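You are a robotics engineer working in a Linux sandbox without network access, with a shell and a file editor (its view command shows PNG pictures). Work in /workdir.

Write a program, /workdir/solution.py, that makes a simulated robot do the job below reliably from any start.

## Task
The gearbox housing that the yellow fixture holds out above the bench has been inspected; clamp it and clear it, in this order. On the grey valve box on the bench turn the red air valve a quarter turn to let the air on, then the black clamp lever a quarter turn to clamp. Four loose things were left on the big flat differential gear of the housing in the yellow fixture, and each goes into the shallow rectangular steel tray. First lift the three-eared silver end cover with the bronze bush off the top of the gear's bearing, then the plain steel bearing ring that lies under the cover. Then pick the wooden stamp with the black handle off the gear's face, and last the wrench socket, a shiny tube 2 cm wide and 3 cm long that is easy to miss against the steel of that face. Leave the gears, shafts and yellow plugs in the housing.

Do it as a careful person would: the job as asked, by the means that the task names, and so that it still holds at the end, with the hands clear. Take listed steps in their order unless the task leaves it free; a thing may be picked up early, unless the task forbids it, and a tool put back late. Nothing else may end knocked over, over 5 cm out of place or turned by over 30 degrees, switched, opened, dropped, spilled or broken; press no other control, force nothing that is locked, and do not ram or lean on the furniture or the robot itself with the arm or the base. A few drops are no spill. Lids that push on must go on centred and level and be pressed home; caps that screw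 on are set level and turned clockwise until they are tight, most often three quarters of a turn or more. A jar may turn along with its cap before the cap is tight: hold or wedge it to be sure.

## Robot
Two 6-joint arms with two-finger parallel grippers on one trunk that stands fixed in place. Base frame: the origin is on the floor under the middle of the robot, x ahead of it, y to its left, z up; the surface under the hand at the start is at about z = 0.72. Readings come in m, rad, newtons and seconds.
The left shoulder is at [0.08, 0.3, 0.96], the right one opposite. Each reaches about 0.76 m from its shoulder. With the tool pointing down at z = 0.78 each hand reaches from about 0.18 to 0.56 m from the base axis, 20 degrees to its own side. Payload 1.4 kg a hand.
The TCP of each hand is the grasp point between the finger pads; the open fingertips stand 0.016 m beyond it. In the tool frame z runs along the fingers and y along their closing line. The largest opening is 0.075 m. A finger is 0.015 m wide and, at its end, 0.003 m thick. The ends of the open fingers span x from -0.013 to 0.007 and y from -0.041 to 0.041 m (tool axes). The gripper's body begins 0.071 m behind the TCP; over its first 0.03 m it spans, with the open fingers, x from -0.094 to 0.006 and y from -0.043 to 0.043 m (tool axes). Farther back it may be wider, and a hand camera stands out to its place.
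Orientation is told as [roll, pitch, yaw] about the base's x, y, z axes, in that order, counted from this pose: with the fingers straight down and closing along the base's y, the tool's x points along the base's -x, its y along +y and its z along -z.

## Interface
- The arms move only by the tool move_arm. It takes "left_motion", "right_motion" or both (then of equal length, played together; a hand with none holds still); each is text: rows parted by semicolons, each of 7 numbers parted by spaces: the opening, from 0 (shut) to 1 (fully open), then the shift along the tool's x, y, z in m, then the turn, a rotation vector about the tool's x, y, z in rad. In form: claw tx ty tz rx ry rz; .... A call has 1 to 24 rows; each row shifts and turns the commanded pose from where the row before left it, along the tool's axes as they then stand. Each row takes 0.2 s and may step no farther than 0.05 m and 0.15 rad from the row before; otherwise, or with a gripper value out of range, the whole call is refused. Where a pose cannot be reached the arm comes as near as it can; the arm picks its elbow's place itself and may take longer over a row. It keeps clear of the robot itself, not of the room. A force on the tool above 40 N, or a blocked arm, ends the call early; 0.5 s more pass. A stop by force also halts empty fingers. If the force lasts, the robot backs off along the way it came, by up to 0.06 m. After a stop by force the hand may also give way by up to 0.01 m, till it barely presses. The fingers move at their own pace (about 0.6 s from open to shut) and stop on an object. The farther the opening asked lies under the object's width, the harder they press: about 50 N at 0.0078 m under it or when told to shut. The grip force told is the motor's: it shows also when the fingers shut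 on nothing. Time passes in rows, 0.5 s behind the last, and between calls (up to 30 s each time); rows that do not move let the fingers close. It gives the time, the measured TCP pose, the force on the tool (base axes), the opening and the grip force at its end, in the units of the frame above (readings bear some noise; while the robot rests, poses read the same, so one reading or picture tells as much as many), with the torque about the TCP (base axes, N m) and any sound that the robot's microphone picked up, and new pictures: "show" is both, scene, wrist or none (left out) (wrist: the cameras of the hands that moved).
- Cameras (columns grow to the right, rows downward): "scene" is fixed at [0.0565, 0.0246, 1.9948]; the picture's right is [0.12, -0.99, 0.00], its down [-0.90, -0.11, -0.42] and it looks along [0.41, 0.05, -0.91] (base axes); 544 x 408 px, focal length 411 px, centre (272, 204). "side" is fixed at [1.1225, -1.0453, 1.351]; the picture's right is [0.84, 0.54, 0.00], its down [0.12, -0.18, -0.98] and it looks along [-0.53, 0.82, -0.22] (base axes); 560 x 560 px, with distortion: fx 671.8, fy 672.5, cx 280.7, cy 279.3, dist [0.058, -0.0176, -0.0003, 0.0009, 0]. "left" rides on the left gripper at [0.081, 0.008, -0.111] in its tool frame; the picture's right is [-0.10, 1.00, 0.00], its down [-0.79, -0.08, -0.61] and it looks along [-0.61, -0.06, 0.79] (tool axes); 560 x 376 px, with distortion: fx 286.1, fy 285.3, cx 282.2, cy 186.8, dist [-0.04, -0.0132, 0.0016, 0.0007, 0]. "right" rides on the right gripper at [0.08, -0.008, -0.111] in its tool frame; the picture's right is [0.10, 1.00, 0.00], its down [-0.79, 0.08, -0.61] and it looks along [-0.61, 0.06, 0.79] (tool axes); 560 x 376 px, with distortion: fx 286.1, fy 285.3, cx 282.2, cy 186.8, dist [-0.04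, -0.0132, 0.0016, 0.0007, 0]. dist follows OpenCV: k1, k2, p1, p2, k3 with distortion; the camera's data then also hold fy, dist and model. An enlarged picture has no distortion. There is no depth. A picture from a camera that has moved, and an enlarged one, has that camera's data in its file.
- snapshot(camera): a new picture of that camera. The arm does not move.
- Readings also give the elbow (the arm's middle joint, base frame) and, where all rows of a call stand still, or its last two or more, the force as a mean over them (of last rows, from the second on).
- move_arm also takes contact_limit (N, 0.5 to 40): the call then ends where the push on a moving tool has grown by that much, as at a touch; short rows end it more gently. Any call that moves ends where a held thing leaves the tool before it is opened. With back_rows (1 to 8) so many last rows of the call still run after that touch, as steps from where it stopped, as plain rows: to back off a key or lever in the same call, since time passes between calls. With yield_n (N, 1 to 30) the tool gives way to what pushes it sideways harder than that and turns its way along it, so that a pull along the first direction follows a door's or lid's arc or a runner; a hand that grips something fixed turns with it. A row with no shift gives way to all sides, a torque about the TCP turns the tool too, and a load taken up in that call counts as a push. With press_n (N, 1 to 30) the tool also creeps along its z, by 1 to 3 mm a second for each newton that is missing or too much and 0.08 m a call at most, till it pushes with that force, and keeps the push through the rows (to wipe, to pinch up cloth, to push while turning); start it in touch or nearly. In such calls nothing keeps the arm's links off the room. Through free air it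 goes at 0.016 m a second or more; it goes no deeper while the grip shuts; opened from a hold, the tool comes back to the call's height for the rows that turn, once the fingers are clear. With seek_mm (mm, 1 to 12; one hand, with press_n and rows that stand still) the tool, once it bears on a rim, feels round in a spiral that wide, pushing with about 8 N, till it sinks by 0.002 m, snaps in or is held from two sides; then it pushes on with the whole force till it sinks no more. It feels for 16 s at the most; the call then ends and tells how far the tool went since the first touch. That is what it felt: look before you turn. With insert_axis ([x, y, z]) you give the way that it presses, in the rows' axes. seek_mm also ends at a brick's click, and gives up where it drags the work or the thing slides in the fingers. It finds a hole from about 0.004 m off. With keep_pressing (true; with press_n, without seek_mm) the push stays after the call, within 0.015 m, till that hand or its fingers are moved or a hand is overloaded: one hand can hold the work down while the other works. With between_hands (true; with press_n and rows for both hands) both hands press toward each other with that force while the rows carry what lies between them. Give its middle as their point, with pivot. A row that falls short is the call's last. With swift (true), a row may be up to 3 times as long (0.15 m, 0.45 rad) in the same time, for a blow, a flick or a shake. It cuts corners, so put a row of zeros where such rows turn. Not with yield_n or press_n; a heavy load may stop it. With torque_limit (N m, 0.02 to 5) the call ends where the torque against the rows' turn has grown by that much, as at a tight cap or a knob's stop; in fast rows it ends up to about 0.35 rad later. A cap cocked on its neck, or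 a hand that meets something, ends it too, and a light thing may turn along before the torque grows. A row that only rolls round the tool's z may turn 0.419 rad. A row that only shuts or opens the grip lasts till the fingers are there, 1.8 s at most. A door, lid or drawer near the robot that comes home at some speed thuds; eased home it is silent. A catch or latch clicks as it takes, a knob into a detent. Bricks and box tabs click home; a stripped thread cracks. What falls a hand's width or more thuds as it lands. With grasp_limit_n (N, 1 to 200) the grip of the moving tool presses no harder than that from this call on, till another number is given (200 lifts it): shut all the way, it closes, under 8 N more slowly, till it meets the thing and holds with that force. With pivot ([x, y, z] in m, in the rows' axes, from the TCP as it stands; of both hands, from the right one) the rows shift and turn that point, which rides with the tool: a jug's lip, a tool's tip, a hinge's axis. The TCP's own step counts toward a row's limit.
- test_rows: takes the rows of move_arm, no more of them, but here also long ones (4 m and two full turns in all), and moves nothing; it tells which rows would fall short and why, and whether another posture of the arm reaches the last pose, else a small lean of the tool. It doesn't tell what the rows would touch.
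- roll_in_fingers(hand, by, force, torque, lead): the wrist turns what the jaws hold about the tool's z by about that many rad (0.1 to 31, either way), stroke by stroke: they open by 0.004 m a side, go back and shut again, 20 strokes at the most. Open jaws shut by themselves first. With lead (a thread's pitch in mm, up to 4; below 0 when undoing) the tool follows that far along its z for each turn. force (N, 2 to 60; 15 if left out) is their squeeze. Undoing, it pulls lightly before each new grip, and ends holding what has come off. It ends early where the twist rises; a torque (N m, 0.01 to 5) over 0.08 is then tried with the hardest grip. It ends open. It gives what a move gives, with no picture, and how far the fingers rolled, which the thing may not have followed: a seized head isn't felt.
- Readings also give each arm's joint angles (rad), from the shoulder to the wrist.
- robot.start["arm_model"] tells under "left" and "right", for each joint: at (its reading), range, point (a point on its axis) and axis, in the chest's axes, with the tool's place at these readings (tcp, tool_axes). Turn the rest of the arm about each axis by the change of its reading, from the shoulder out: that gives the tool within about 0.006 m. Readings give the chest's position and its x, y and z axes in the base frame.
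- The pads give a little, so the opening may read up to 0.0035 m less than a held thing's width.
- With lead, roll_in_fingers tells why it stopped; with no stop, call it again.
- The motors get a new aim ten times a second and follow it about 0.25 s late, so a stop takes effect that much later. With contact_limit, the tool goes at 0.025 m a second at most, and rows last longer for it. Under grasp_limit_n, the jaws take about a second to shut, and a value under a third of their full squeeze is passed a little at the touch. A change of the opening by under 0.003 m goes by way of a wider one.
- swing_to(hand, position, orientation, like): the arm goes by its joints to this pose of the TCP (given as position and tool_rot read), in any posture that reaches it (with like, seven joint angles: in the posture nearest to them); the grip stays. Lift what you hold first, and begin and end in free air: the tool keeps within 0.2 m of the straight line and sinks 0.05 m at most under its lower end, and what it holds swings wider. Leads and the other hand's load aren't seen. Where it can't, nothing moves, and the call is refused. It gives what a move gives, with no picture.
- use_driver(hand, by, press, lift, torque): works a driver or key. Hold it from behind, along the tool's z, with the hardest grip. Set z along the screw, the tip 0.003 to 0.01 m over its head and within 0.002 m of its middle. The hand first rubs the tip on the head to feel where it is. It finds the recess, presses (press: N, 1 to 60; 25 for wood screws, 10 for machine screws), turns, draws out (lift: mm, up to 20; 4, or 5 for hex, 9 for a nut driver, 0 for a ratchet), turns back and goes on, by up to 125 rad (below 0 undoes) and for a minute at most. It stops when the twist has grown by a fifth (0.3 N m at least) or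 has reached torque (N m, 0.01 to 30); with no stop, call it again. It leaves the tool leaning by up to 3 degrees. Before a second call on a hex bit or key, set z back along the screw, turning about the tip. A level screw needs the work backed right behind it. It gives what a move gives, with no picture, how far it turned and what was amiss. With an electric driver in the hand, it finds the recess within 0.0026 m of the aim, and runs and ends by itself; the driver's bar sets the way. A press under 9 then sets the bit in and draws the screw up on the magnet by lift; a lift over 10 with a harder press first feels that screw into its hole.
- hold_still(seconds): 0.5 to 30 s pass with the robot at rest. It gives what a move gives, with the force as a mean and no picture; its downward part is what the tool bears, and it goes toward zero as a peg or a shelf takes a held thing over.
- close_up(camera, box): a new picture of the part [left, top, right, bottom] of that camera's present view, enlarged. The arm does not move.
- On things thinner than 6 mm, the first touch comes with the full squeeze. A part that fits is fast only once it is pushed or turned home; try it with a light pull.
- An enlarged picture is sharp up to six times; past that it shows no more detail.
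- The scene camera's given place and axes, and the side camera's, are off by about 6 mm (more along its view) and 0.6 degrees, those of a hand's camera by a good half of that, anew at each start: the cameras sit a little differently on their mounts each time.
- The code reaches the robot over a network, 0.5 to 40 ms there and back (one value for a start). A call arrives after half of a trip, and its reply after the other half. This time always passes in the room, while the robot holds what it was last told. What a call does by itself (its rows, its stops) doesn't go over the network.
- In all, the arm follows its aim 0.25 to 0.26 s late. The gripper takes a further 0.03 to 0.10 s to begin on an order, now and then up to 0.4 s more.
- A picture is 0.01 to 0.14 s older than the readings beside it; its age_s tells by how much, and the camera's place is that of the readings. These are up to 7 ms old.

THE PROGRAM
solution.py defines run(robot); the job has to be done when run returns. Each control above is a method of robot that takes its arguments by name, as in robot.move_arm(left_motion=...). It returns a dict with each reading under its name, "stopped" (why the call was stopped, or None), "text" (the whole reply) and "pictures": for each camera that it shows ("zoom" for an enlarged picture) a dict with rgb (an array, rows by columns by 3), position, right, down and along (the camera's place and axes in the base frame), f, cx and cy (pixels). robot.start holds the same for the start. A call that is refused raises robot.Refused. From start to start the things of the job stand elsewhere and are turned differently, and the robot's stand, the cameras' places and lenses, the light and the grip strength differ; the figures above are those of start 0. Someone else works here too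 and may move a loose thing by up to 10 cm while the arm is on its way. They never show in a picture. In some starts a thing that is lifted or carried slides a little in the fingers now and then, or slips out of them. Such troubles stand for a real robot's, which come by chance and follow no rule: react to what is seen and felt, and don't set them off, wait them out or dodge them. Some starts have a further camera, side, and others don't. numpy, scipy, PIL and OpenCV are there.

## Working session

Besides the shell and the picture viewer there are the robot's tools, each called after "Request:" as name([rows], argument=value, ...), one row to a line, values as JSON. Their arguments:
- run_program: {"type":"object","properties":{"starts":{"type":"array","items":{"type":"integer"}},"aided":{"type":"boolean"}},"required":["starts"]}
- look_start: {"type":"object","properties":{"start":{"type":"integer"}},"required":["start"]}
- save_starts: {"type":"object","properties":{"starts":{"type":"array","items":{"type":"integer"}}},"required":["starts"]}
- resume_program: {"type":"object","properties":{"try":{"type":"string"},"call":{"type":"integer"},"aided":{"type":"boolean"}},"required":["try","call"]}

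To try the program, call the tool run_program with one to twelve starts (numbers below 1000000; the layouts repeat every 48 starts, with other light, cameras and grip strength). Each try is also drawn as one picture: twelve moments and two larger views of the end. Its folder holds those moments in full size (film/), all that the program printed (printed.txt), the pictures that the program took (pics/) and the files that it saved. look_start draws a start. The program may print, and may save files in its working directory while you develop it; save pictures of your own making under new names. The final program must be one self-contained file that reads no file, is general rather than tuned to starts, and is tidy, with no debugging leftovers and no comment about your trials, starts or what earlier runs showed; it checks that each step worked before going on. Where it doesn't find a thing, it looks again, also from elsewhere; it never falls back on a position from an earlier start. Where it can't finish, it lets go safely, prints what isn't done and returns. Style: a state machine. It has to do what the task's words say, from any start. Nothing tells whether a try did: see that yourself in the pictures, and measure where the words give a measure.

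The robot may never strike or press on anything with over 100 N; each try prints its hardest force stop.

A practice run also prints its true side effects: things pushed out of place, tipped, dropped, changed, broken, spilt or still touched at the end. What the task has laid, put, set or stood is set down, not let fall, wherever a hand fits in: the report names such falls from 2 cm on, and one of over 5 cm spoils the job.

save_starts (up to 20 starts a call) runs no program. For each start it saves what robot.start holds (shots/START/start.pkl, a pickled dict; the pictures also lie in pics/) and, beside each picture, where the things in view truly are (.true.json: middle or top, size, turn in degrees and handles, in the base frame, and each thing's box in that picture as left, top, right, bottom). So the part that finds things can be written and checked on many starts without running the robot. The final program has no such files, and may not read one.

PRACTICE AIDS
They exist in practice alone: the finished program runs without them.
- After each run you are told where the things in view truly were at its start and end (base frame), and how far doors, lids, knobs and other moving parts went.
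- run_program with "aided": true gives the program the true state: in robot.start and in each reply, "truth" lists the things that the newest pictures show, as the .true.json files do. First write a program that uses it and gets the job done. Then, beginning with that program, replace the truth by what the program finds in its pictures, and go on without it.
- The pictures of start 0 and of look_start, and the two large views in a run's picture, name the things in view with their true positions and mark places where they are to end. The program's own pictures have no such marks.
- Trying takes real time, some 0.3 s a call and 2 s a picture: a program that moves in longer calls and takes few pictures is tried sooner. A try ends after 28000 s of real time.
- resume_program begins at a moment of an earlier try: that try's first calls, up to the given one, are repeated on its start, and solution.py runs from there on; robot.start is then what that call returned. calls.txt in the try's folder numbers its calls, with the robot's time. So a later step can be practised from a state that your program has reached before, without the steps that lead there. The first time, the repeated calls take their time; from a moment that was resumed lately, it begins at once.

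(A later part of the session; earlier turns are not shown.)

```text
truly, at the start (base frame, m): red air valve middle [0.63, -0.096, 0.794], turned to 0.0 degrees (shut 0.0, open 90.0); black clamp lever middle [0.646, -0.205, 0.794], turned to 90.0 degrees (shut 0.0, open 90.0); bearing end cover middle [0.68, 0.296, 1.227], turned -90.0 degrees; steel drip tray middle [0.373, 0.033, 0.732], turned 17.0 degrees; bearing outer ring middle [0.677, 0.299, 1.209], turned -90.0 degrees; inspection stamp middle [0.608, 0.258, 1.195], turned -59.0 degrees; socket middle [0.615, 0.34, 1.175], turned -90.0 degrees; taper roller bearing middle [0.61, 0.28, 0.735], turned -60.0 degrees; taper roller bearing middle [0.61, 0.36, 0.735], turned -90.0 degrees; taper roller bearing middle [0.61, 0.2, 0.735], turned -30.0 degrees; blue parts tray middle [0.66, 0.24, 0.729], turned -90.0 degrees; taper roller bearing middle [0.61, 0.12, 0.735], turned 0.0 degrees; bolts drawer middle [0.436, -0.52, 0.597], slid to 0.0 (shut 0.0, open 0.36); differential gear middle [0.677, 0.299, 1.111], turned -39.0 degrees; gauge power key middle [0.678, -0.58, 0.855], slid to -0.0 (shut 0.0, open 0.002); plugs drawer middle [0.436, -0.02, 0.597], slid to 0.0 (shut 0.0, open 0.36)
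truly, at the end (base frame, m): red air valve middle [0.646, -0.08, 0.794], turned to 90.0 degrees (shut 0.0, open 90.0); black clamp lever middle [0.63, -0.221, 0.794], turned to -0.0 degrees (shut 0.0, open 90.0); bearing end cover middle [0.4, -0.001, 0.734], turned -131.0 degrees; steel drip tray middle [0.373, 0.033, 0.732], turned 17.0 degrees; bearing outer ring middle [0.331, 0.072, 0.732], turned -157.0 degrees; inspection stamp middle [0.39, 0.1, 0.758], turned -71.0 degrees; socket middle [0.349, -0.057, 0.738], turned -128.0 degrees; differential gear middle [0.677, 0.299, 1.111], turned -39.0 degrees; taper roller bearing middle [0.61, 0.28, 0.735], turned -60.0 degrees; taper roller bearing middle [0.61, 0.36, 0.735], turned -90.0 degrees; taper roller bearing middle [0.61, 0.2, 0.735], turned -30.0 degrees; short-pinion output shaft middle [0.732, 0.185, 1.082], turned -22.0 degrees; blue parts tray middle [0.66, 0.24, 0.729], turned -90.0 degrees; taper roller bearing middle [0.61, 0.12, 0.735], turned 0.0 degrees; bronze bush middle [0.4, -0.001, 0.745], slid to 0.0 (shut 0.0, open 0.011); gearbox housing middle [0.756, 0.268, 1.061], turned -39.0 degrees
truly, parts that move: red air valve turns from 0 (shut) to 90 (open) degrees: 0 at the start, 0 to 90 on the way, 90 at the end; black clamp lever turns from 0 (shut) to 90 (open) degrees: 90 at the start, -0 to 90 on the way, -0 at the end; bolts drawer slides from 0 (shut) to 360 (open) mm: 0 at the start, 0 to 0 on the way, 0 at the end; gauge power key slides from 0 (shut) to 2 (open) mm: -0 at the start, -0 to -0 on the way, -0 at the end; plugs drawer slides from 0 (shut) to 360 (open) mm: 0 at the start, 0 to 0 on the way, 0 at the end; gauge plunger slides from 0 (shut) to 37 (open) mm: -0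 at the start, -0 to -0 on the way, -0 at the end; gauge lifting lever turns from 0 (shut) to 60 (open) degrees: -0 at the start, -0 to -0 on the way, -0 at the end; bronze bush slides from 0 (shut) to 11 (open) mm: 0 at the start, 0 to 0 on the way, 0 at the end
Setback: the socket is not where it was.
Setback: the socket is not where it was.
Setback: the socket is not where it was.
Setback: the socket is not where it was.
All done.

start 8035: the program ran to its end; ended at 444 s after 265 calls; force stops 0; side effects: none; picture: runs/081_start8035/film.png
truly, at the start (base frame, m): red air valve middle [0.343, -0.548, 0.794], turned to 0.0 degrees (shut 0.0, open 90.0); black clamp lever middle [0.276, -0.637, 0.794], turned to 90.0 degrees (shut 0.0, open 90.0); bearing end cover middle [0.655, -0.307, 1.227], turned -135.0 degrees; steel drip tray middle [0.247, -0.301, 0.732], turned -41.0 degrees; bearing outer ring middle [0.654, -0.303, 1.209], turned -135.0 degrees; inspection stamp middle [0.577, -0.282, 1.195], turned -104.0 degrees; socket middle [0.64, -0.23, 1.175], turned -135.0 degrees; plugs drawer middle [0.259, -0.358, 0.597], slid to 0.0 (shut 0.0, open 0.36); taper roller bearing middle [0.481, -0.382, 0.735], turned -45.0 degrees; short-pinion output shaft middle [0.59, 0.365, 1.314], turned -95.0 degrees; gearbox housing middle [0.676, 0.366, 1.294], turned -112.0 degrees; input shaft middle [0.656, 0.277, 1.357], turned -61.0 degrees
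truly, at the end (base frame, m): red air valve middle [0.365, -0.548, 0.794], turned to 90.0 degrees (shut 0.0, open 90.0); black clamp lever middle [0.254, -0.637, 0.794], turned to -0.0 degrees (shut 0.0, open 90.0); bearing end cover middle [0.296, -0.278, 0.734], turned -67.0 degrees; steel drip tray middle [0.247, -0.3, 0.732], turned -41.0 degrees; bearing outer ring middle [0.251, -0.359, 0.732], turned 144.0 degrees; inspection stamp middle [0.26, -0.22, 0.758], turned -3.0 degrees; socket middle [0.25, -0.308, 0.734], turned -156.0 degrees; bronze bush middle [0.296, -0.278, 0.745], slid to 0.0 (shut 0.0, open 0.011); short-pinion output shaft middle [0.613, -0.422, 1.082], turned -67.0 degrees; taper roller bearing middle [0.481, -0.382, 0.735], turned -45.0 degrees; taper roller bearing middle [0.537, -0.325, 0.735], turned -75.0 degrees; differential gear middle [0.654, -0.303, 1.111], turned -84.0 degrees; gearbox housing middle [0.689, -0.381, 1.061], turned -84.0 degrees; taper roller bearing middle [0.594, -0.269, 0.735], turned -105.0 degrees; blue parts tray middle [0.601, -0.332, 0.729], turned -135.0 degrees; yellow dust plug middle [0.598, -0.523, 1.151], turned -111.0 degrees
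truly, parts that move: red air valve turns from 0 (shut) to 90 (open) degrees: 0 at the start, 0 to 90 on the way, 90 at the end; black clamp lever turns from 0 (shut) to 90 (open) degrees: 90 at the start, -0 to 90 on the way, -0 at the end; plugs drawer slides from 0 (shut) to 360 (open) mm: 0 at the start, 0 to 0 on the way, 0 at the end; bronze bush slides from 0 (shut) to 11 (open) mm: 0 at the start, 0 to 0 on the way, 0 at the end; yellow clamp jaw slides from -3 (shut) to 40 (open) mm: 0.7 at the start, 0.7 to 0.7 on the way, 0.7 at the end
All done.

start 8039: the program ran to its end; ended at 374 s after 245 calls; force stops 0; side effects: none; picture: runs/081_start8039/film.png
truly, at the start (base frame, m): red air valve middle [0.58, -0.146, 0.794], turned to 0.0 degrees (shut 0.0, open 90.0); black clamp lever middle [0.596, -0.255, 0.794], turned to 90.0 degrees (shut 0.0, open 90.0); bearing end cover middle [0.63, 0.246, 1.227], turned -90.0 degrees; steel drip tray middle [0.365, 0.022, 0.732], turned -149.0 degrees; bearing outer ring middle [0.627, 0.249, 1.209], turned -90.0 degrees; inspection stamp middle [0.558, 0.208, 1.195], turned -59.0 degrees; socket middle [0.565, 0.29, 1.175], turned -90.0 degrees; taper roller bearing middle [0.56, 0.31, 0.735], turned -90.0 degrees; taper roller bearing middle [0.56, 0.23, 0.735], turned -60.0 degrees; taper roller bearing middle [0.56, 0.15, 0.735], turned -30.0 degrees; blue parts tray middle [0.61, 0.19, 0.729], turned -90.0 degrees; plugs drawer middle [0.386, -0.07, 0.597], slid to 0.0 (shut 0.0, open 0.36); taper roller bearing middle [0.56, 0.07, 0.735], turned 0.0 degrees; differential gear middle [0.627, 0.249, 1.111], turned -39.0 degrees; gauge plunger middle [0.64, -0.63, 0.801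], slid to -0.0 (shut 0.0, open 0.037)
truly, at the end (base frame, m): red air valve middle [0.596, -0.13, 0.794], turned to 90.0 degrees (shut 0.0, open 90.0); black clamp lever middle [0.58, -0.271, 0.794], turned to -0.0 degrees (shut 0.0, open 90.0); bearing end cover middle [0.4, -0.001, 0.734], turned -130.0 degrees; steel drip tray middle [0.365, 0.022, 0.732], turned -149.0 degrees; bearing outer ring middle [0.63, 0.276, 1.2], turned -72.0 degrees; inspection stamp middle [0.558, 0.209, 1.195], turned -59.0 degrees; socket middle [0.565, 0.29, 1.175], turned -90.0 degrees; differential gear middle [0.627, 0.249, 1.111], turned -39.0 degrees; short-pinion output shaft middle [0.682, 0.135, 1.082], turned -22.0 degrees; bolts drawer middle [0.386, -0.57, 0.597], slid to 0.0 (shut 0.0, open 0.36); wide-gear output shaft middle [0.758, 0.261, 1.079], turned -5.0 degrees; gearbox housing middle [0.706, 0.218, 1.061], turned -39.0 degrees; input shaft middle [0.218, 0.66, 1.357], turned -16.0 degrees; gauge plunger middle [0.64, -0.63, 0.801], slid to -0.0 (shut 0.0, open 0.037); yellow dust plug middle [0.743, 0.053, 1.151], turned -66.0 degrees; gearbox housing middle [0.169, 0.737, 1.294], turned -67.0 degrees
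truly, parts that move: red air valve turns from 0 (shut) to 90 (open) degrees: 0 at the start, 0 to 90 on the way, 90 at the end; black clamp lever turns from 0 (shut) to 90 (open) degrees: 90 at the start, -0 to 90 on the way, -0 at the end; plugs drawer slides from 0 (shut) to 360 (open) mm: 0 at the start, 0 to 0 on the way, 0 at the end; gauge plunger slides from 0 (shut) to 37 (open) mm: -0 at the start, -0 to -0 on the way, -0 at the end; bronze bush slides from 0 (shut) to 11 (open) mm: 0 at the start, 0 to 0 on the way, 0 at the end; bolts drawer slides from 0 (shut) to 360 (open) mm: 0 at the start, 0 to 0 on the way, 0 at the end; yellow clamp jaw slides from -3 (shut) to 40 (open) mm: 0.7 at the start, 0.7 to 0.7 on the way, 0.7 at the end; gauge lifting lever turns from 0 (shut) to 60 (open) degrees: -0 at the start, -0 to -0 on the way, -0 at the end
Setback: the left arm stopped in row 9 (left hand): the held thing left the tool; the commanded pose is now the measured one.
Setback: the fingers did not get the bearing ring.
Setback: there is no room to take up the bearing ring.
Setback: there is no room to take up the bearing ring.
Setback: there is no room to take up the bearing ring.
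Setback: there is no room to take up the bearing ring.
Not done: the bearing ring, the stamp, the socket.

start 8043: the program ran to its end; ended at 223 s after 117 calls; force stops 0; side effects: none; picture: runs/081_start8043/film.png
truly, at the start (base frame, m): red air valve middle [0.58, -0.146, 0.794], turned to 0.0 degrees (shut 0.0, open 90.0); black clamp lever middle [0.596, -0.255, 0.794], turned to 90.0 degrees (shut 0.0, open 90.0); bearing end cover middle [0.63, 0.246, 1.227], turned -90.0 degrees; steel drip tray middle [0.344, -0.192, 0.732], turned 55.0 degrees; bearing outer ring middle [0.627, 0.249, 1.209], turned -90.0 degrees; inspection stamp middle [0.558, 0.208, 1.195], turned -59.0 degrees; socket middle [0.565, 0.29, 1.175], turned -90.0 degrees; taper roller bearing middle [0.56, 0.31, 0.735], turned -90.0 degrees; taper roller bearing middle [0.56, 0.23, 0.735], turned -60.0 degrees; taper roller bearing middle [0.56, 0.15, 0.735], turned -30.0 degrees; blue parts tray middle [0.61, 0.19, 0.729], turned -90.0 degrees; plugs drawer middle [0.386, -0.07, 0.597], slid to 0.0 (shut 0.0, open 0.36); taper roller bearing middle [0.56, 0.07, 0.735], turned 0.0 degrees; bolts drawer middle [0.386, -0.57, 0.597], slid to 0.0 (shut 0.0, open 0.36); differential gear middle [0.627, 0.249, 1.111], turned -39.0 degrees; gauge power key middle [0.628, -0.63, 0.855], slid to -0.0 (shut 0.0, open 0.002)
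truly, at the end (base frame, m): red air valve middle [0.596, -0.13, 0.794], turned to 90.0 degrees (shut 0.0, open 90.0); black clamp lever middle [0.58, -0.271, 0.794], turned to -0.0 degrees (shut 0.0, open 90.0); bearing end cover middle [0.475, 0.197, 0.745], turned -130.0 degrees; steel drip tray middle [0.344, -0.192, 0.732], turned 55.0 degrees; bearing outer ring middle [0.627, 0.249, 1.209], turned -90.0 degrees; inspection stamp middle [0.562, 0.187, 1.195], turned -63.0 degrees; socket middle [0.565, 0.29, 1.175], turned -90.0 degrees; gauge power key middle [0.628, -0.63, 0.855], slid to -0.0 (shut 0.0, open 0.002); bolts drawer middle [0.386, -0.57, 0.597], slid to 0.0 (shut 0.0, open 0.36); gauge lifting lever middle [0.645, -0.674, 0.858], turned to -0.0 degrees (shut 0.0, open 60.0); gauge plunger middle [0.64, -0.63, 0.801], slid to -0.0 (shut 0.0, open 0.037)
truly, parts that move: red air valve turns from 0 (shut) to 90 (open) degrees: 0 at the start, 0 to 90 on the way, 90 at the end; black clamp lever turns from 0 (shut) to 90 (open) degrees: 90 at the start, -0 to 90 on the way, -0 at the end; plugs drawer slides from 0 (shut) to 360 (open) mm: 0 at the start, 0 to 0 on the way, 0 at the end; bolts drawer slides from 0 (shut) to 360 (open) mm: 0 at the start, 0 to 0 on the way, 0 at the end; gauge power key slides from 0 (shut) to 2 (open) mm: -0 at the start, -0 to -0 on the way, -0 at the end; gauge plunger slides from 0 (shut) to 37 (open) mm: -0 at the start, -0 to -0 on the way, -0 at the end; gauge lifting lever turns from 0 (shut) to 60 (open) degrees: -0 at the start, -0 to -0 on the way, -0 at the end; bronze bush slides from 0 (shut) to 11 (open) mm: 0 at the start, 0 to 0 on the way, 0 at the end
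Setback: the left arm stopped in row 7 (left hand): the held thing left the tool; the commanded pose is now the measured one.
Not done: the end cover, the bearing ring, the stamp, the socket.

start 8047: the program ran to its end; ended at 488 s after 287 calls; force stops 0; side effects: none; picture: runs/081_start8047/film.png
truly, at the start (base frame, m): red air valve middle [0.63, -0.146, 0.794], turned to 0.0 degrees (shut 0.0, open 90.0); black clamp lever middle [0.646, -0.255, 0.794], turned to 90.0 degrees (shut 0.0, open 90.0); bearing end cover middle [0.68, 0.246, 1.227], turned -90.0 degrees; steel drip tray middle [0.396, -0.098, 0.732], turned -133.0 degrees; bearing outer ring middle [0.677, 0.249, 1.209], turned -90.0 degrees; inspection stamp middle [0.608, 0.208, 1.195], turned -59.0 degrees; socket middle [0.615, 0.29, 1.175], turned -90.0 degrees; taper roller bearing middle [0.61, 0.31, 0.735], turned -90.0 degrees; taper roller bearing middle [0.61, 0.23, 0.735], turned -60.0 degrees; taper roller bearing middle [0.61, 0.15, 0.735], turned -30.0 degrees; blue parts tray middle [0.66, 0.19, 0.729], turned -90.0 degrees; taper roller bearing middle [0.61, 0.07, 0.735], turned 0.0 degrees; plugs drawer middle [0.436, -0.07, 0.597], slid to 0.0 (shut 0.0, open 0.36); differential gear middle [0.677, 0.249, 1.111], turned -39.0 degrees; short-pinion output shaft middle [0.732, 0.135, 1.082], turned -22.0 degrees
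truly, at the end (base frame, m): red air valve middle [0.646, -0.13, 0.794], turned to 90.0 degrees (shut 0.0, open 90.0); black clamp lever middle [0.63, -0.271, 0.794], turned to -0.0 degrees (shut 0.0, open 90.0); bearing end cover middle [0.411, -0.145, 0.734], turned -138.0 degrees; steel drip tray middle [0.396, -0.098, 0.732], turned -133.0 degrees; bearing outer ring middle [0.388, -0.054, 0.732], turned -97.0 degrees; inspection stamp middle [0.319, -0.077, 0.758], turned -89.0 degrees; socket middle [0.468, -0.109, 0.738], turned -80.0 degrees; differential gear middle [0.677, 0.249, 1.111], turned -39.0 degrees; taper roller bearing middle [0.61, 0.23, 0.735], turned -60.0 degrees; taper roller bearing middle [0.61, 0.31, 0.735], turned -90.0 degrees; taper roller bearing middle [0.61, 0.15, 0.735], turned -30.0 degrees; short-pinion output shaft middle [0.732, 0.135, 1.082], turned -22.0 degrees; blue parts tray middle [0.66, 0.19, 0.729], turned -90.0 degrees; taper roller bearing middle [0.61, 0.07, 0.735], turned 0.0 degrees; gearbox housing middle [0.756, 0.218, 1.061], turned -39.0 degrees; wide-gear output shaft middle [0.808, 0.261, 1.079], turned -5.0 degrees
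truly, parts that move: red air valve turns from 0 (shut) to 90 (open) degrees: 0 at the start, 0 to 90 on the way, 90 at the end; black clamp lever turns from 0 (shut) to 90 (open) degrees: 90 at the start, -0 to 90 on the way, -0 at the end; plugs drawer slides from 0 (shut) to 360 (open) mm: 0 at the start, 0 to 0 on the way, 0 at the end; gauge plunger slides from 0 (shut) to 37 (open) mm: -0 at the start, -0 to -0 on the way, -0 at the end; bronze bush slides from 0 (shut) to 11 (open) mm: 0 at the start, 0 to 0 on the way, 0 at the end; bolts drawer slides from 0 (shut) to 360 (open) mm: 0 at the start, 0 to 0 on the way, 0 at the end; yellow clamp jaw slides from -3 (shut) to 40 (open) mm: 0.7 at the start, 0.7 to 0.7 on the way, 0.7 at the end; gauge power key slides from 0 (shut) to 2 (open) mm: -0 at the start, -0 to -0 on the way, -0 at the end
All done.

start 8051: the program ran to its end; ended at 469 s after 278 calls; force stops 0; side effects: none; picture: runs/081_start8051/film.png
truly, at the start (base frame, m): red air valve middle [0.58, -0.046, 0.794], turned to 0.0 degrees (shut 0.0, open 90.0); black clamp lever middle [0.596, -0.155, 0.794], turned to 90.0 degrees (shut 0.0, open 90.0); bearing end cover middle [0.63, 0.346, 1.227], turned -90.0 degrees; steel drip tray middle [0.406, -0.059, 0.732], turned 4.0 degrees; bearing outer ring middle [0.627, 0.349, 1.209], turned -90.0 degrees; inspection stamp middle [0.558, 0.308, 1.195], turned -59.0 degrees; socket middle [0.565, 0.39, 1.175], turned -90.0 degrees; taper roller bearing middle [0.56, 0.33, 0.735], turned -60.0 degrees; taper roller bearing middle [0.56, 0.25, 0.735], turned -30.0 degrees; taper roller bearing middle [0.56, 0.41, 0.735], turned -90.0 degrees; gauge power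 key middle [0.628, -0.53, 0.855], slid to -0.0 (shut 0.0, open 0.002); taper roller bearing middle [0.56, 0.17, 0.735], turned 0.0 degrees; gauge plunger middle [0.64, -0.53, 0.801], slid to -0.0 (shut 0.0, open 0.037); blue parts tray middle [0.61, 0.29, 0.729], turned -90.0 degrees; gauge lifting lever middle [0.645, -0.574, 0.858], turned to -0.0 degrees (shut 0.0, open 60.0); differential gear middle [0.627, 0.349, 1.111], turned -39.0 degrees
truly, at the end (base frame, m): red air valve middle [0.596, -0.03, 0.794], turned to 90.0 degrees (shut 0.0, open 90.0); black clamp lever middle [0.58, -0.171, 0.794], turned to -0.0 degrees (shut 0.0, open 90.0); bearing end cover middle [0.408, -0.096, 0.734], turned -126.0 degrees; steel drip tray middle [0.406, -0.059, 0.732], turned 4.0 degrees; bearing outer ring middle [0.375, -0.007, 0.732], turned -119.0 degrees; inspection stamp middle [0.44, -0.008, 0.758], turned -82.0 degrees; socket middle [0.352, -0.128, 0.738], turned -171.0 degrees; differential gear middle [0.627, 0.349, 1.111], turned -39.0 degrees; taper roller bearing middle [0.56, 0.33, 0.735], turned -60.0 degrees; taper roller bearing middle [0.56, 0.25, 0.735], turned -30.0 degrees; short-pinion output shaft middle [0.682, 0.235, 1.082], turned -22.0 degrees; taper roller bearing middle [0.56, 0.41, 0.735], turned -90.0 degrees; taper roller bearing middle [0.56, 0.17, 0.735], turned 0.0 degrees; blue parts tray middle [0.61, 0.29, 0.729], turned -90.0 degrees; gauge power key middle [0.628, -0.53, 0.855], slid to -0.0 (shut 0.0, open 0.002); gearbox housing middle [0.706, 0.318, 1.061], turned -39.0 degrees
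truly, parts that move: red air valve turns from 0 (shut) to 90 (open) degrees: 0 at the start, 0 to 90 on the way, 90 at the end; black clamp lever turns from 0 (shut) to 90 (open) degrees: 90 at the start, -0 to 90 on the way, -0 at the end; gauge power key slides from 0 (shut) to 2 (open) mm: -0 at the start, -0 to -0 on the way, -0 at the end; gauge plunger slides from 0 (shut) to 37 (open) mm: -0 at the start, -0 to -0 on the way, -0 at the end; gauge lifting lever turns from 0 (shut) to 60 (open) degrees: -0 at the start, -0 to -0 on the way, -0 at the end; plugs drawer slides from 0 (shut) to 360 (open) mm: 0 at the start, 0 to 0 on the way, 0 at the end; bronze bush slides from 0 (shut) to 11 (open) mm: 0 at the start, 0 to 0 on the way, 0 at the end; bolts drawer slides from 0 (shut) to 360 (open) mm: 0 at the start, 0 to 0 on the way, 0 at the end
All done.

start 8055: the program ran to its end; ended at 609 s after 325 calls; force stops 0; side effects: none; picture: runs/081_start8055/film.png
truly, at the start (base frame, m): red air valve middle [0.53, -0.146, 0.794], turned to 0.0 degrees (shut 0.0, open 90.0); black clamp lever middle [0.546, -0.255, 0.794], turned to 90.0 degrees (shut 0.0, open 90.0); bearing end cover middle [0.58, 0.246, 1.227], turned -90.0 degrees; steel drip tray middle [0.364, -0.158, 0.732], turned -87.0 degrees; bearing outer ring middle [0.577, 0.249, 1.209], turned -90.0 degrees; inspection stamp middle [0.508, 0.208, 1.195], turned -59.0 degrees; socket middle [0.515, 0.29, 1.175], turned -90.0 degrees; taper roller bearing middle [0.51, 0.31, 0.735], turned -90.0 degrees; taper roller bearing middle [0.51, 0.23, 0.735], turned -60.0 degrees; taper roller bearing middle [0.51, 0.15, 0.735], turned -30.0 degrees; blue parts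 tray middle [0.56, 0.19, 0.729], turned -90.0 degrees; taper roller bearing middle [0.51, 0.07, 0.735], turned 0.0 degrees; differential gear middle [0.577, 0.249, 1.111], turned -39.0 degrees; plugs drawer middle [0.336, -0.07, 0.597], slid to 0.0 (shut 0.0, open 0.36); gauge plunger middle [0.59, -0.63, 0.801], slid to -0.0 (shut 0.0, open 0.037); bolts drawer middle [0.336, -0.57, 0.597], slid to 0.0 (shut 0.0, open 0.36)
truly, at the end (base frame, m): red air valve middle [0.546, -0.13, 0.794], turned to 90.0 degrees (shut 0.0, open 90.0); black clamp lever middle [0.53, -0.271, 0.794], turned to -0.0 degrees (shut 0.0, open 90.0); bearing end cover middle [0.371, -0.119, 0.749], turned 60.0 degrees; steel drip tray middle [0.364, -0.156, 0.732], turned -87.0 degrees; bearing outer ring middle [0.316, -0.185, 0.732], turned 148.0 degrees; inspection stamp middle [0.524, 0.218, 1.191], turned -49.0 degrees; socket middle [0.515, 0.29, 1.175], turned -90.0 degrees; differential gear middle [0.577, 0.249, 1.111], turned -39.0 degrees; short-pinion output shaft middle [0.632, 0.135, 1.082], turned -22.0 degrees; gauge lifting lever middle [0.595, -0.674, 0.858], turned to -0.0 degrees (shut 0.0, open 60.0); gauge plunger middle [0.59, -0.63, 0.801], slid to -0.0 (shut 0.0, open 0.037); wide-gear output shaft middle [0.708, 0.261, 1.079], turned -5.0 degrees; yellow dust plug middle [0.693, 0.053, 1.151], turned -66.0 degrees; bolts drawer middle [0.336, -0.57, 0.597], slid to 0.0 (shut 0.0, open 0.36); gearbox housing middle [0.656, 0.218, 1.061], turned -39.0 degrees; input shaft middle [0.736, 0.173, 1.125], turned 12.0 degrees
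truly, parts that move: red air valve turns from 0 (shut) to 90 (open) degrees: 0 at the start, 0 to 90 on the way, 90 at the end; black clamp lever turns from 0 (shut) to 90 (open) degrees: 90 at the start, -0 to 90 on the way, -0 at the end; plugs drawer slides from 0 (shut) to 360 (open) mm: 0 at the start, 0 to 0 on the way, 0 at the end; gauge plunger slides from 0 (shut) to 37 (open) mm: -0 at the start, -0 to -0 on the way, -0 at the end; bolts drawer slides from 0 (shut) to 360 (open) mm: 0 at the start, 0 to 0 on the way, 0 at the end; gauge lifting lever turns from 0 (shut) to 60 (open) degrees: -0 at the start, -0 to -0 on the way, -0 at the end; bronze bush slides from 0 (shut) to 11 (open) mm: 0 at the start, 0 to 0 on the way, 0 at the end; yellow clamp jaw slides from -3 (shut) to 40 (open) mm: 0.7 at the start, 0.7 to 0.7 on the way, 0.7 at the end
Setback: the left arm stopped in row 17 (left hand): the held thing left the tool; the commanded pose is now the measured one.
Setback: the left hand does not recognise what is before it.
Setback: the left hand does not recognise what is before it.
Setback: the fingers did not get the bearing ring.
Setback: the left hand does not recognise what is before it.
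Setback: the stamp is not where it was.
Setback: the stamp is not where it was.
Setback: the stamp is not where it was.
Setback: the stamp is not where it was.
Setback: the stamp is not where it was.
Setback: the stamp is not where it was.
Not done: the stamp, the socket.

start 8059: the program ran to its end; ended at 194 s after 137 calls; force stops 0; side effects: end cover on the floor; end cover was dropped, not set down; picture: runs/081_start8059/film.png
truly, at the start (base frame, m): red air valve middle [0.58, -0.146, 0.794], turned to 0.0 degrees (shut 0.0, open 90.0); black clamp lever middle [0.596, -0.255, 0.794], turned to 90.0 degrees (shut 0.0, open 90.0); bearing end cover middle [0.63, 0.246, 1.227], turned -90.0 degrees; steel drip tray middle [0.337, 0.033, 0.732], turned -156.0 degrees; bearing outer ring middle [0.627, 0.249, 1.209], turned -90.0 degrees; inspection stamp middle [0.558, 0.208, 1.195], turned -59.0 degrees; socket middle [0.565, 0.29, 1.175], turned -90.0 degrees; taper roller bearing middle [0.56, 0.31, 0.735], turned -90.0 degrees; taper roller bearing middle [0.56, 0.23, 0.735], turned -60.0 degrees; taper roller bearing middle [0.56, 0.15, 0.735], turned -30.0 degrees; blue parts tray middle [0.61, 0.19, 0.729], turned -90.0 degrees; plugs drawer middle [0.386, -0.07, 0.597], slid to 0.0 (shut 0.0, open 0.36); taper roller bearing middle [0.56, 0.07, 0.735], turned 0.0 degrees; bolts drawer middle [0.386, -0.57, 0.597], slid to 0.0 (shut 0.0, open 0.36); differential gear middle [0.627, 0.249, 1.111], turned -39.0 degrees; gauge plunger middle [0.64, -0.63, 0.801], slid to -0.0 (shut 0.0, open 0.037)
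truly, at the end (base frame, m): red air valve middle [0.596, -0.13, 0.794], turned to 90.0 degrees (shut 0.0, open 90.0); black clamp lever middle [0.58, -0.271, 0.794], turned to -0.0 degrees (shut 0.0, open 90.0); bearing end cover middle [-0.094, 0.403, 0.01], turned 121.0 degrees; steel drip tray middle [0.337, 0.033, 0.732], turned -156.0 degrees; bearing outer ring middle [0.627, 0.249, 1.209], turned -90.0 degrees; inspection stamp middle [0.558, 0.209, 1.195], turned -59.0 degrees; socket middle [0.565, 0.29, 1.175], turned -90.0 degrees; bolts drawer middle [0.386, -0.57, 0.597], slid to 0.0 (shut 0.0, open 0.36); gauge plunger middle [0.64, -0.63, 0.801], slid to -0.0 (shut 0.0, open 0.037)
truly, parts that move: red air valve turns from 0 (shut) to 90 (open) degrees: 0 at the start, 0 to 90 on the way, 90 at the end; black clamp lever turns from 0 (shut) to 90 (open) degrees: 90 at the start, -0 to 90 on the way, -0 at the end; plugs drawer slides from 0 (shut) to 360 (open) mm: 0 at the start, 0 to 0 on the way, 0 at the end; bolts drawer slides from 0 (shut) to 360 (open) mm: 0 at the start, 0 to 0 on the way, 0 at the end; gauge plunger slides from 0 (shut) to 37 (open) mm: -0 at the start, -0 to -0 on the way, -0 at the end; bronze bush slides from 0 (shut) to 11 (open) mm: 0 at the start, 0 to 0 on the way, 0 at the end; yellow clamp jaw slides from -3 (shut) to 40 (open) mm: 0.7 at the start, 0.7 to 0.7 on the way, 0.7 at the end
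Setback: the left arm stopped in row 18 (left hand): the held thing left the tool; the commanded pose is now the measured one.
Not done: the end cover, the bearing ring, the stamp, the socket.

start 8063: the program ran to its end; ended at 427 s after 255 calls; force stops 0; side effects: none; picture: runs/081_start8063/film.png
truly, at the start (base frame, m): red air valve middle [0.58, -0.146, 0.794], turned to 0.0 degrees (shut 0.0, open 90.0); black clamp lever middle [0.596, -0.255, 0.794], turned to 90.0 degrees (shut 0.0, open 90.0); bearing end cover middle [0.63, 0.246, 1.227], turned -90.0 degrees; steel drip tray middle [0.329, -0.163, 0.732], turned 4.0 degrees; bearing outer ring middle [0.627, 0.249, 1.209], turned -90.0 degrees; inspection stamp middle [0.558, 0.208, 1.195], turned -59.0 degrees; socket middle [0.565, 0.29, 1.175], turned -90.0 degrees; taper roller bearing middle [0.56, 0.31, 0.735], turned -90.0 degrees; taper roller bearing middle [0.56, 0.23, 0.735], turned -60.0 degrees; taper roller bearing middle [0.56, 0.15, 0.735], turned -30.0 degrees; blue parts tray middle [0.61, 0.19, 0.729], turned -90.0 degrees; plugs drawer middle [0.386, -0.07, 0.597], slid to 0.0 (shut 0.0, open 0.36); taper roller bearing middle [0.56, 0.07, 0.735], turned 0.0 degrees; differential gear middle [0.627, 0.249, 1.111], turned -39.0 degrees; gauge plunger middle [0.64, -0.63, 0.801], slid to -0.0 (shut 0.0, open 0.037)
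truly, at the end (base frame, m): red air valve middle [0.596, -0.13, 0.794], turned to 90.0 degrees (shut 0.0, open 90.0); black clamp lever middle [0.58, -0.271, 0.794], turned to -0.0 degrees (shut 0.0, open 90.0); bearing end cover middle [0.346, -0.207, 0.734], turned -148.0 degrees; steel drip tray middle [0.329, -0.163, 0.732], turned 4.0 degrees; bearing outer ring middle [0.345, -0.112, 0.732], turned -100.0 degrees; inspection stamp middle [0.281, -0.152, 0.758], turned -141.0 degrees; socket middle [0.284, -0.242, 0.738], turned -148.0 degrees; differential gear middle [0.627, 0.249, 1.111], turned -39.0 degrees; taper roller bearing middle [0.56, 0.31, 0.735], turned -90.0 degrees; taper roller bearing middle [0.56, 0.23, 0.735], turned -60.0 degrees; taper roller bearing middle [0.56, 0.15, 0.735], turned -30.0 degrees; short-pinion output shaft middle [0.682, 0.135, 1.082], turned -22.0 degrees; blue parts tray middle [0.61, 0.19, 0.729], turned -90.0 degrees; taper roller bearing middle [0.56, 0.07, 0.735], turned 0.0 degrees; gearbox housing middle [0.706, 0.218, 1.061], turned -39.0 degrees; wide-gear output shaft middle [0.758, 0.261, 1.079], turned -5.0 degrees
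truly, parts that move: red air valve turns from 0 (shut) to 90 (open) degrees: 0 at the start, 0 to 90 on the way, 90 at the end; black clamp lever turns from 0 (shut) to 90 (open) degrees: 90 at the start, -0 to 90 on the way, -0 at the end; plugs drawer slides from 0 (shut) to 360 (open) mm: 0 at the start, 0 to 0 on the way, 0 at the end; gauge plunger slides from 0 (shut) to 37 (open) mm: -0 at the start, -0 to -0 on the way, -0 at the end; gauge lifting lever turns from 0 (shut) to 60 (open) degrees: -0 at the start, -0 to -0 on the way, -0 at the end; bronze bush slides from 0 (shut) to 11 (open) mm: 0 at the start, 0 to 0 on the way, 0 at the end; bolts drawer slides from 0 (shut) to 360 (open) mm: 0 at the start, 0 to 0 on the way, 0 at the end; yellow clamp jaw slides from -3 (shut) to 40 (open) mm: 0.7 at the start, 0.7 to 0.7 on the way, 0.7 at the end
All done.
```

```bash
cd /workdir && wc -l src/* && cat mk.sh && ls dev /tmp/*.py | tr '\n' ' ' && ls runs/081_start8059 && ls runs/081_start8059/pics | wc -l && head -c 1500 runs/081_start8059/calls.txt
```

```text
  214 src/10_geometry.py
   68 src/20_shapes.py
  242 src/30_vision.py
  306 src/40_arm.py
  242 src/50_cell.py
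  267 src/60_ways.py
  447 src/70_job.py
 1786 total
#!/bin/sh
cd /workdir
if [ "$1" = final ]; then cat src/*.py > solution.py; else cat src/*.py dev/debug.py > solution.py; fi
python -m py_compile solution.py && wc -l solution.py
/tmp/cube.py /tmp/edit1.py /tmp/edit2.py /tmp/edit3.py /tmp/ends.py /tmp/sheet.py  dev: above.pkl b1.py b2.py b3.py b4.py b5.py b6.py b7.py b8.py base.py debug.py e1.py e2.py e3.py e4.py e5.py e6.py ed.py f1.py f2.py f3.py far.py final_071.py final_074.py final_078.py fk.py g1.py g2.py g3.py hook.py hook2.py hook3.py hook4.py jl.py jl2.py jq.py k2.py kin.py lib.py mkabove.py mksock.py p1.py p2.py p3.py p4.py probe.py q1.py q2.py q3.py q4.py q5.py q6.py r1.py r10.py r11.py r12.py r13.py r14.py r15.py r2.py r3.py r4.py r5.py r6.py r7.py r8.py r9.py rad.py s1.py s2.py sh.py sh2.py sl1.py so1.py so2.py so3.py so4.py so5.py so6.py sock.pkl st1.py st2.py st3.py st4.py st5.py st6.py st7.py t1.py t10.py t2.py t3.py t4.py t5.py t6.py t7.py t8.py t9.py tr1.py tr2.py tr3.py tr4.py tr5.py tr6.py tr7.py util.py calls.txt
film
film.png
pics
printed.txt
solution.py
98
1 1.3 s close_up
2 2.3 s close_up
3 5.2 s close_up
4 5.6 s close_up
5 5.9 s close_up
6 8.2 s move_arm
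7 9.2 s hold_still
8 9.2 s snapshot
9 12.4 s move_arm
10 13.9 s move_arm
11 16.0 s move_arm
12 17.1 s move_arm
13 18.2 s move_arm
14 19.3 s move_arm
15 20.5 s move_arm
16 21.6 s move_arm
17 22.7 s move_arm
18 23.8 s move_arm
19 24.9 s move_arm
20 26.0 s move_arm
21 27.1 s move_arm
22 28.2 s move_arm
23 29.4 s move_arm
24 30.3 s move_arm
25 31.2 s move_arm
26 32.1 s move_arm
27 33.6 s move_arm
28 34.7 s move_arm
29 36.4 s move_arm
30 37.4 s hold_still
31 37.4 s snapshot
32 39.6 s move_arm
33 41.3 s move_arm
34 43.2 s move_arm
35 44.4 s move_arm
36 45.5 s move_arm
37 46.7 s move_arm
38 47.8 s move_arm
39 48.9 s move_arm
40 50.0 s move_arm
41 51.2 s move_arm
42 52.3 s move_arm
43 53.6 s move_arm
44 54.8 s move_arm
45 56.5 s move_arm
46 57.5 s hold_still
47 57.5 s snapshot
48 59.6 s move_arm
49 61.3 s move_arm
50 63.2 s move_arm
51 64.4 s move_arm
52 65.5 s move_arm
53 66.6 s move_arm
54 67.7 s move_arm
55 68.8 s move_arm
56 69.9 s move_arm
57 71.0 s move_arm
58 72.2 s move_arm
59 73.1 s move_arm
60 74.0 s move_arm
61 74.9 s move_arm
62 76.6 s move_arm
63 77.9 s move_arm
64 79.6 s move_arm
65 80.7 s hold_still
66 80.7 s snapshot
67 84.6 s move_arm
68 88.5 s move_arm
69 88.5 s snapshot
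70 90.5 s move_arm
71 90.5 s snapshot
72 92.2 s move_arm
73 92.2 s snapshot
74 97.7 s move_arm
75 99.2 s move_arm
76 100.2 s hold_still
77 100.2 s snapshot
78 105.8 s move_arm
79 105.8 s snapshot
80
```

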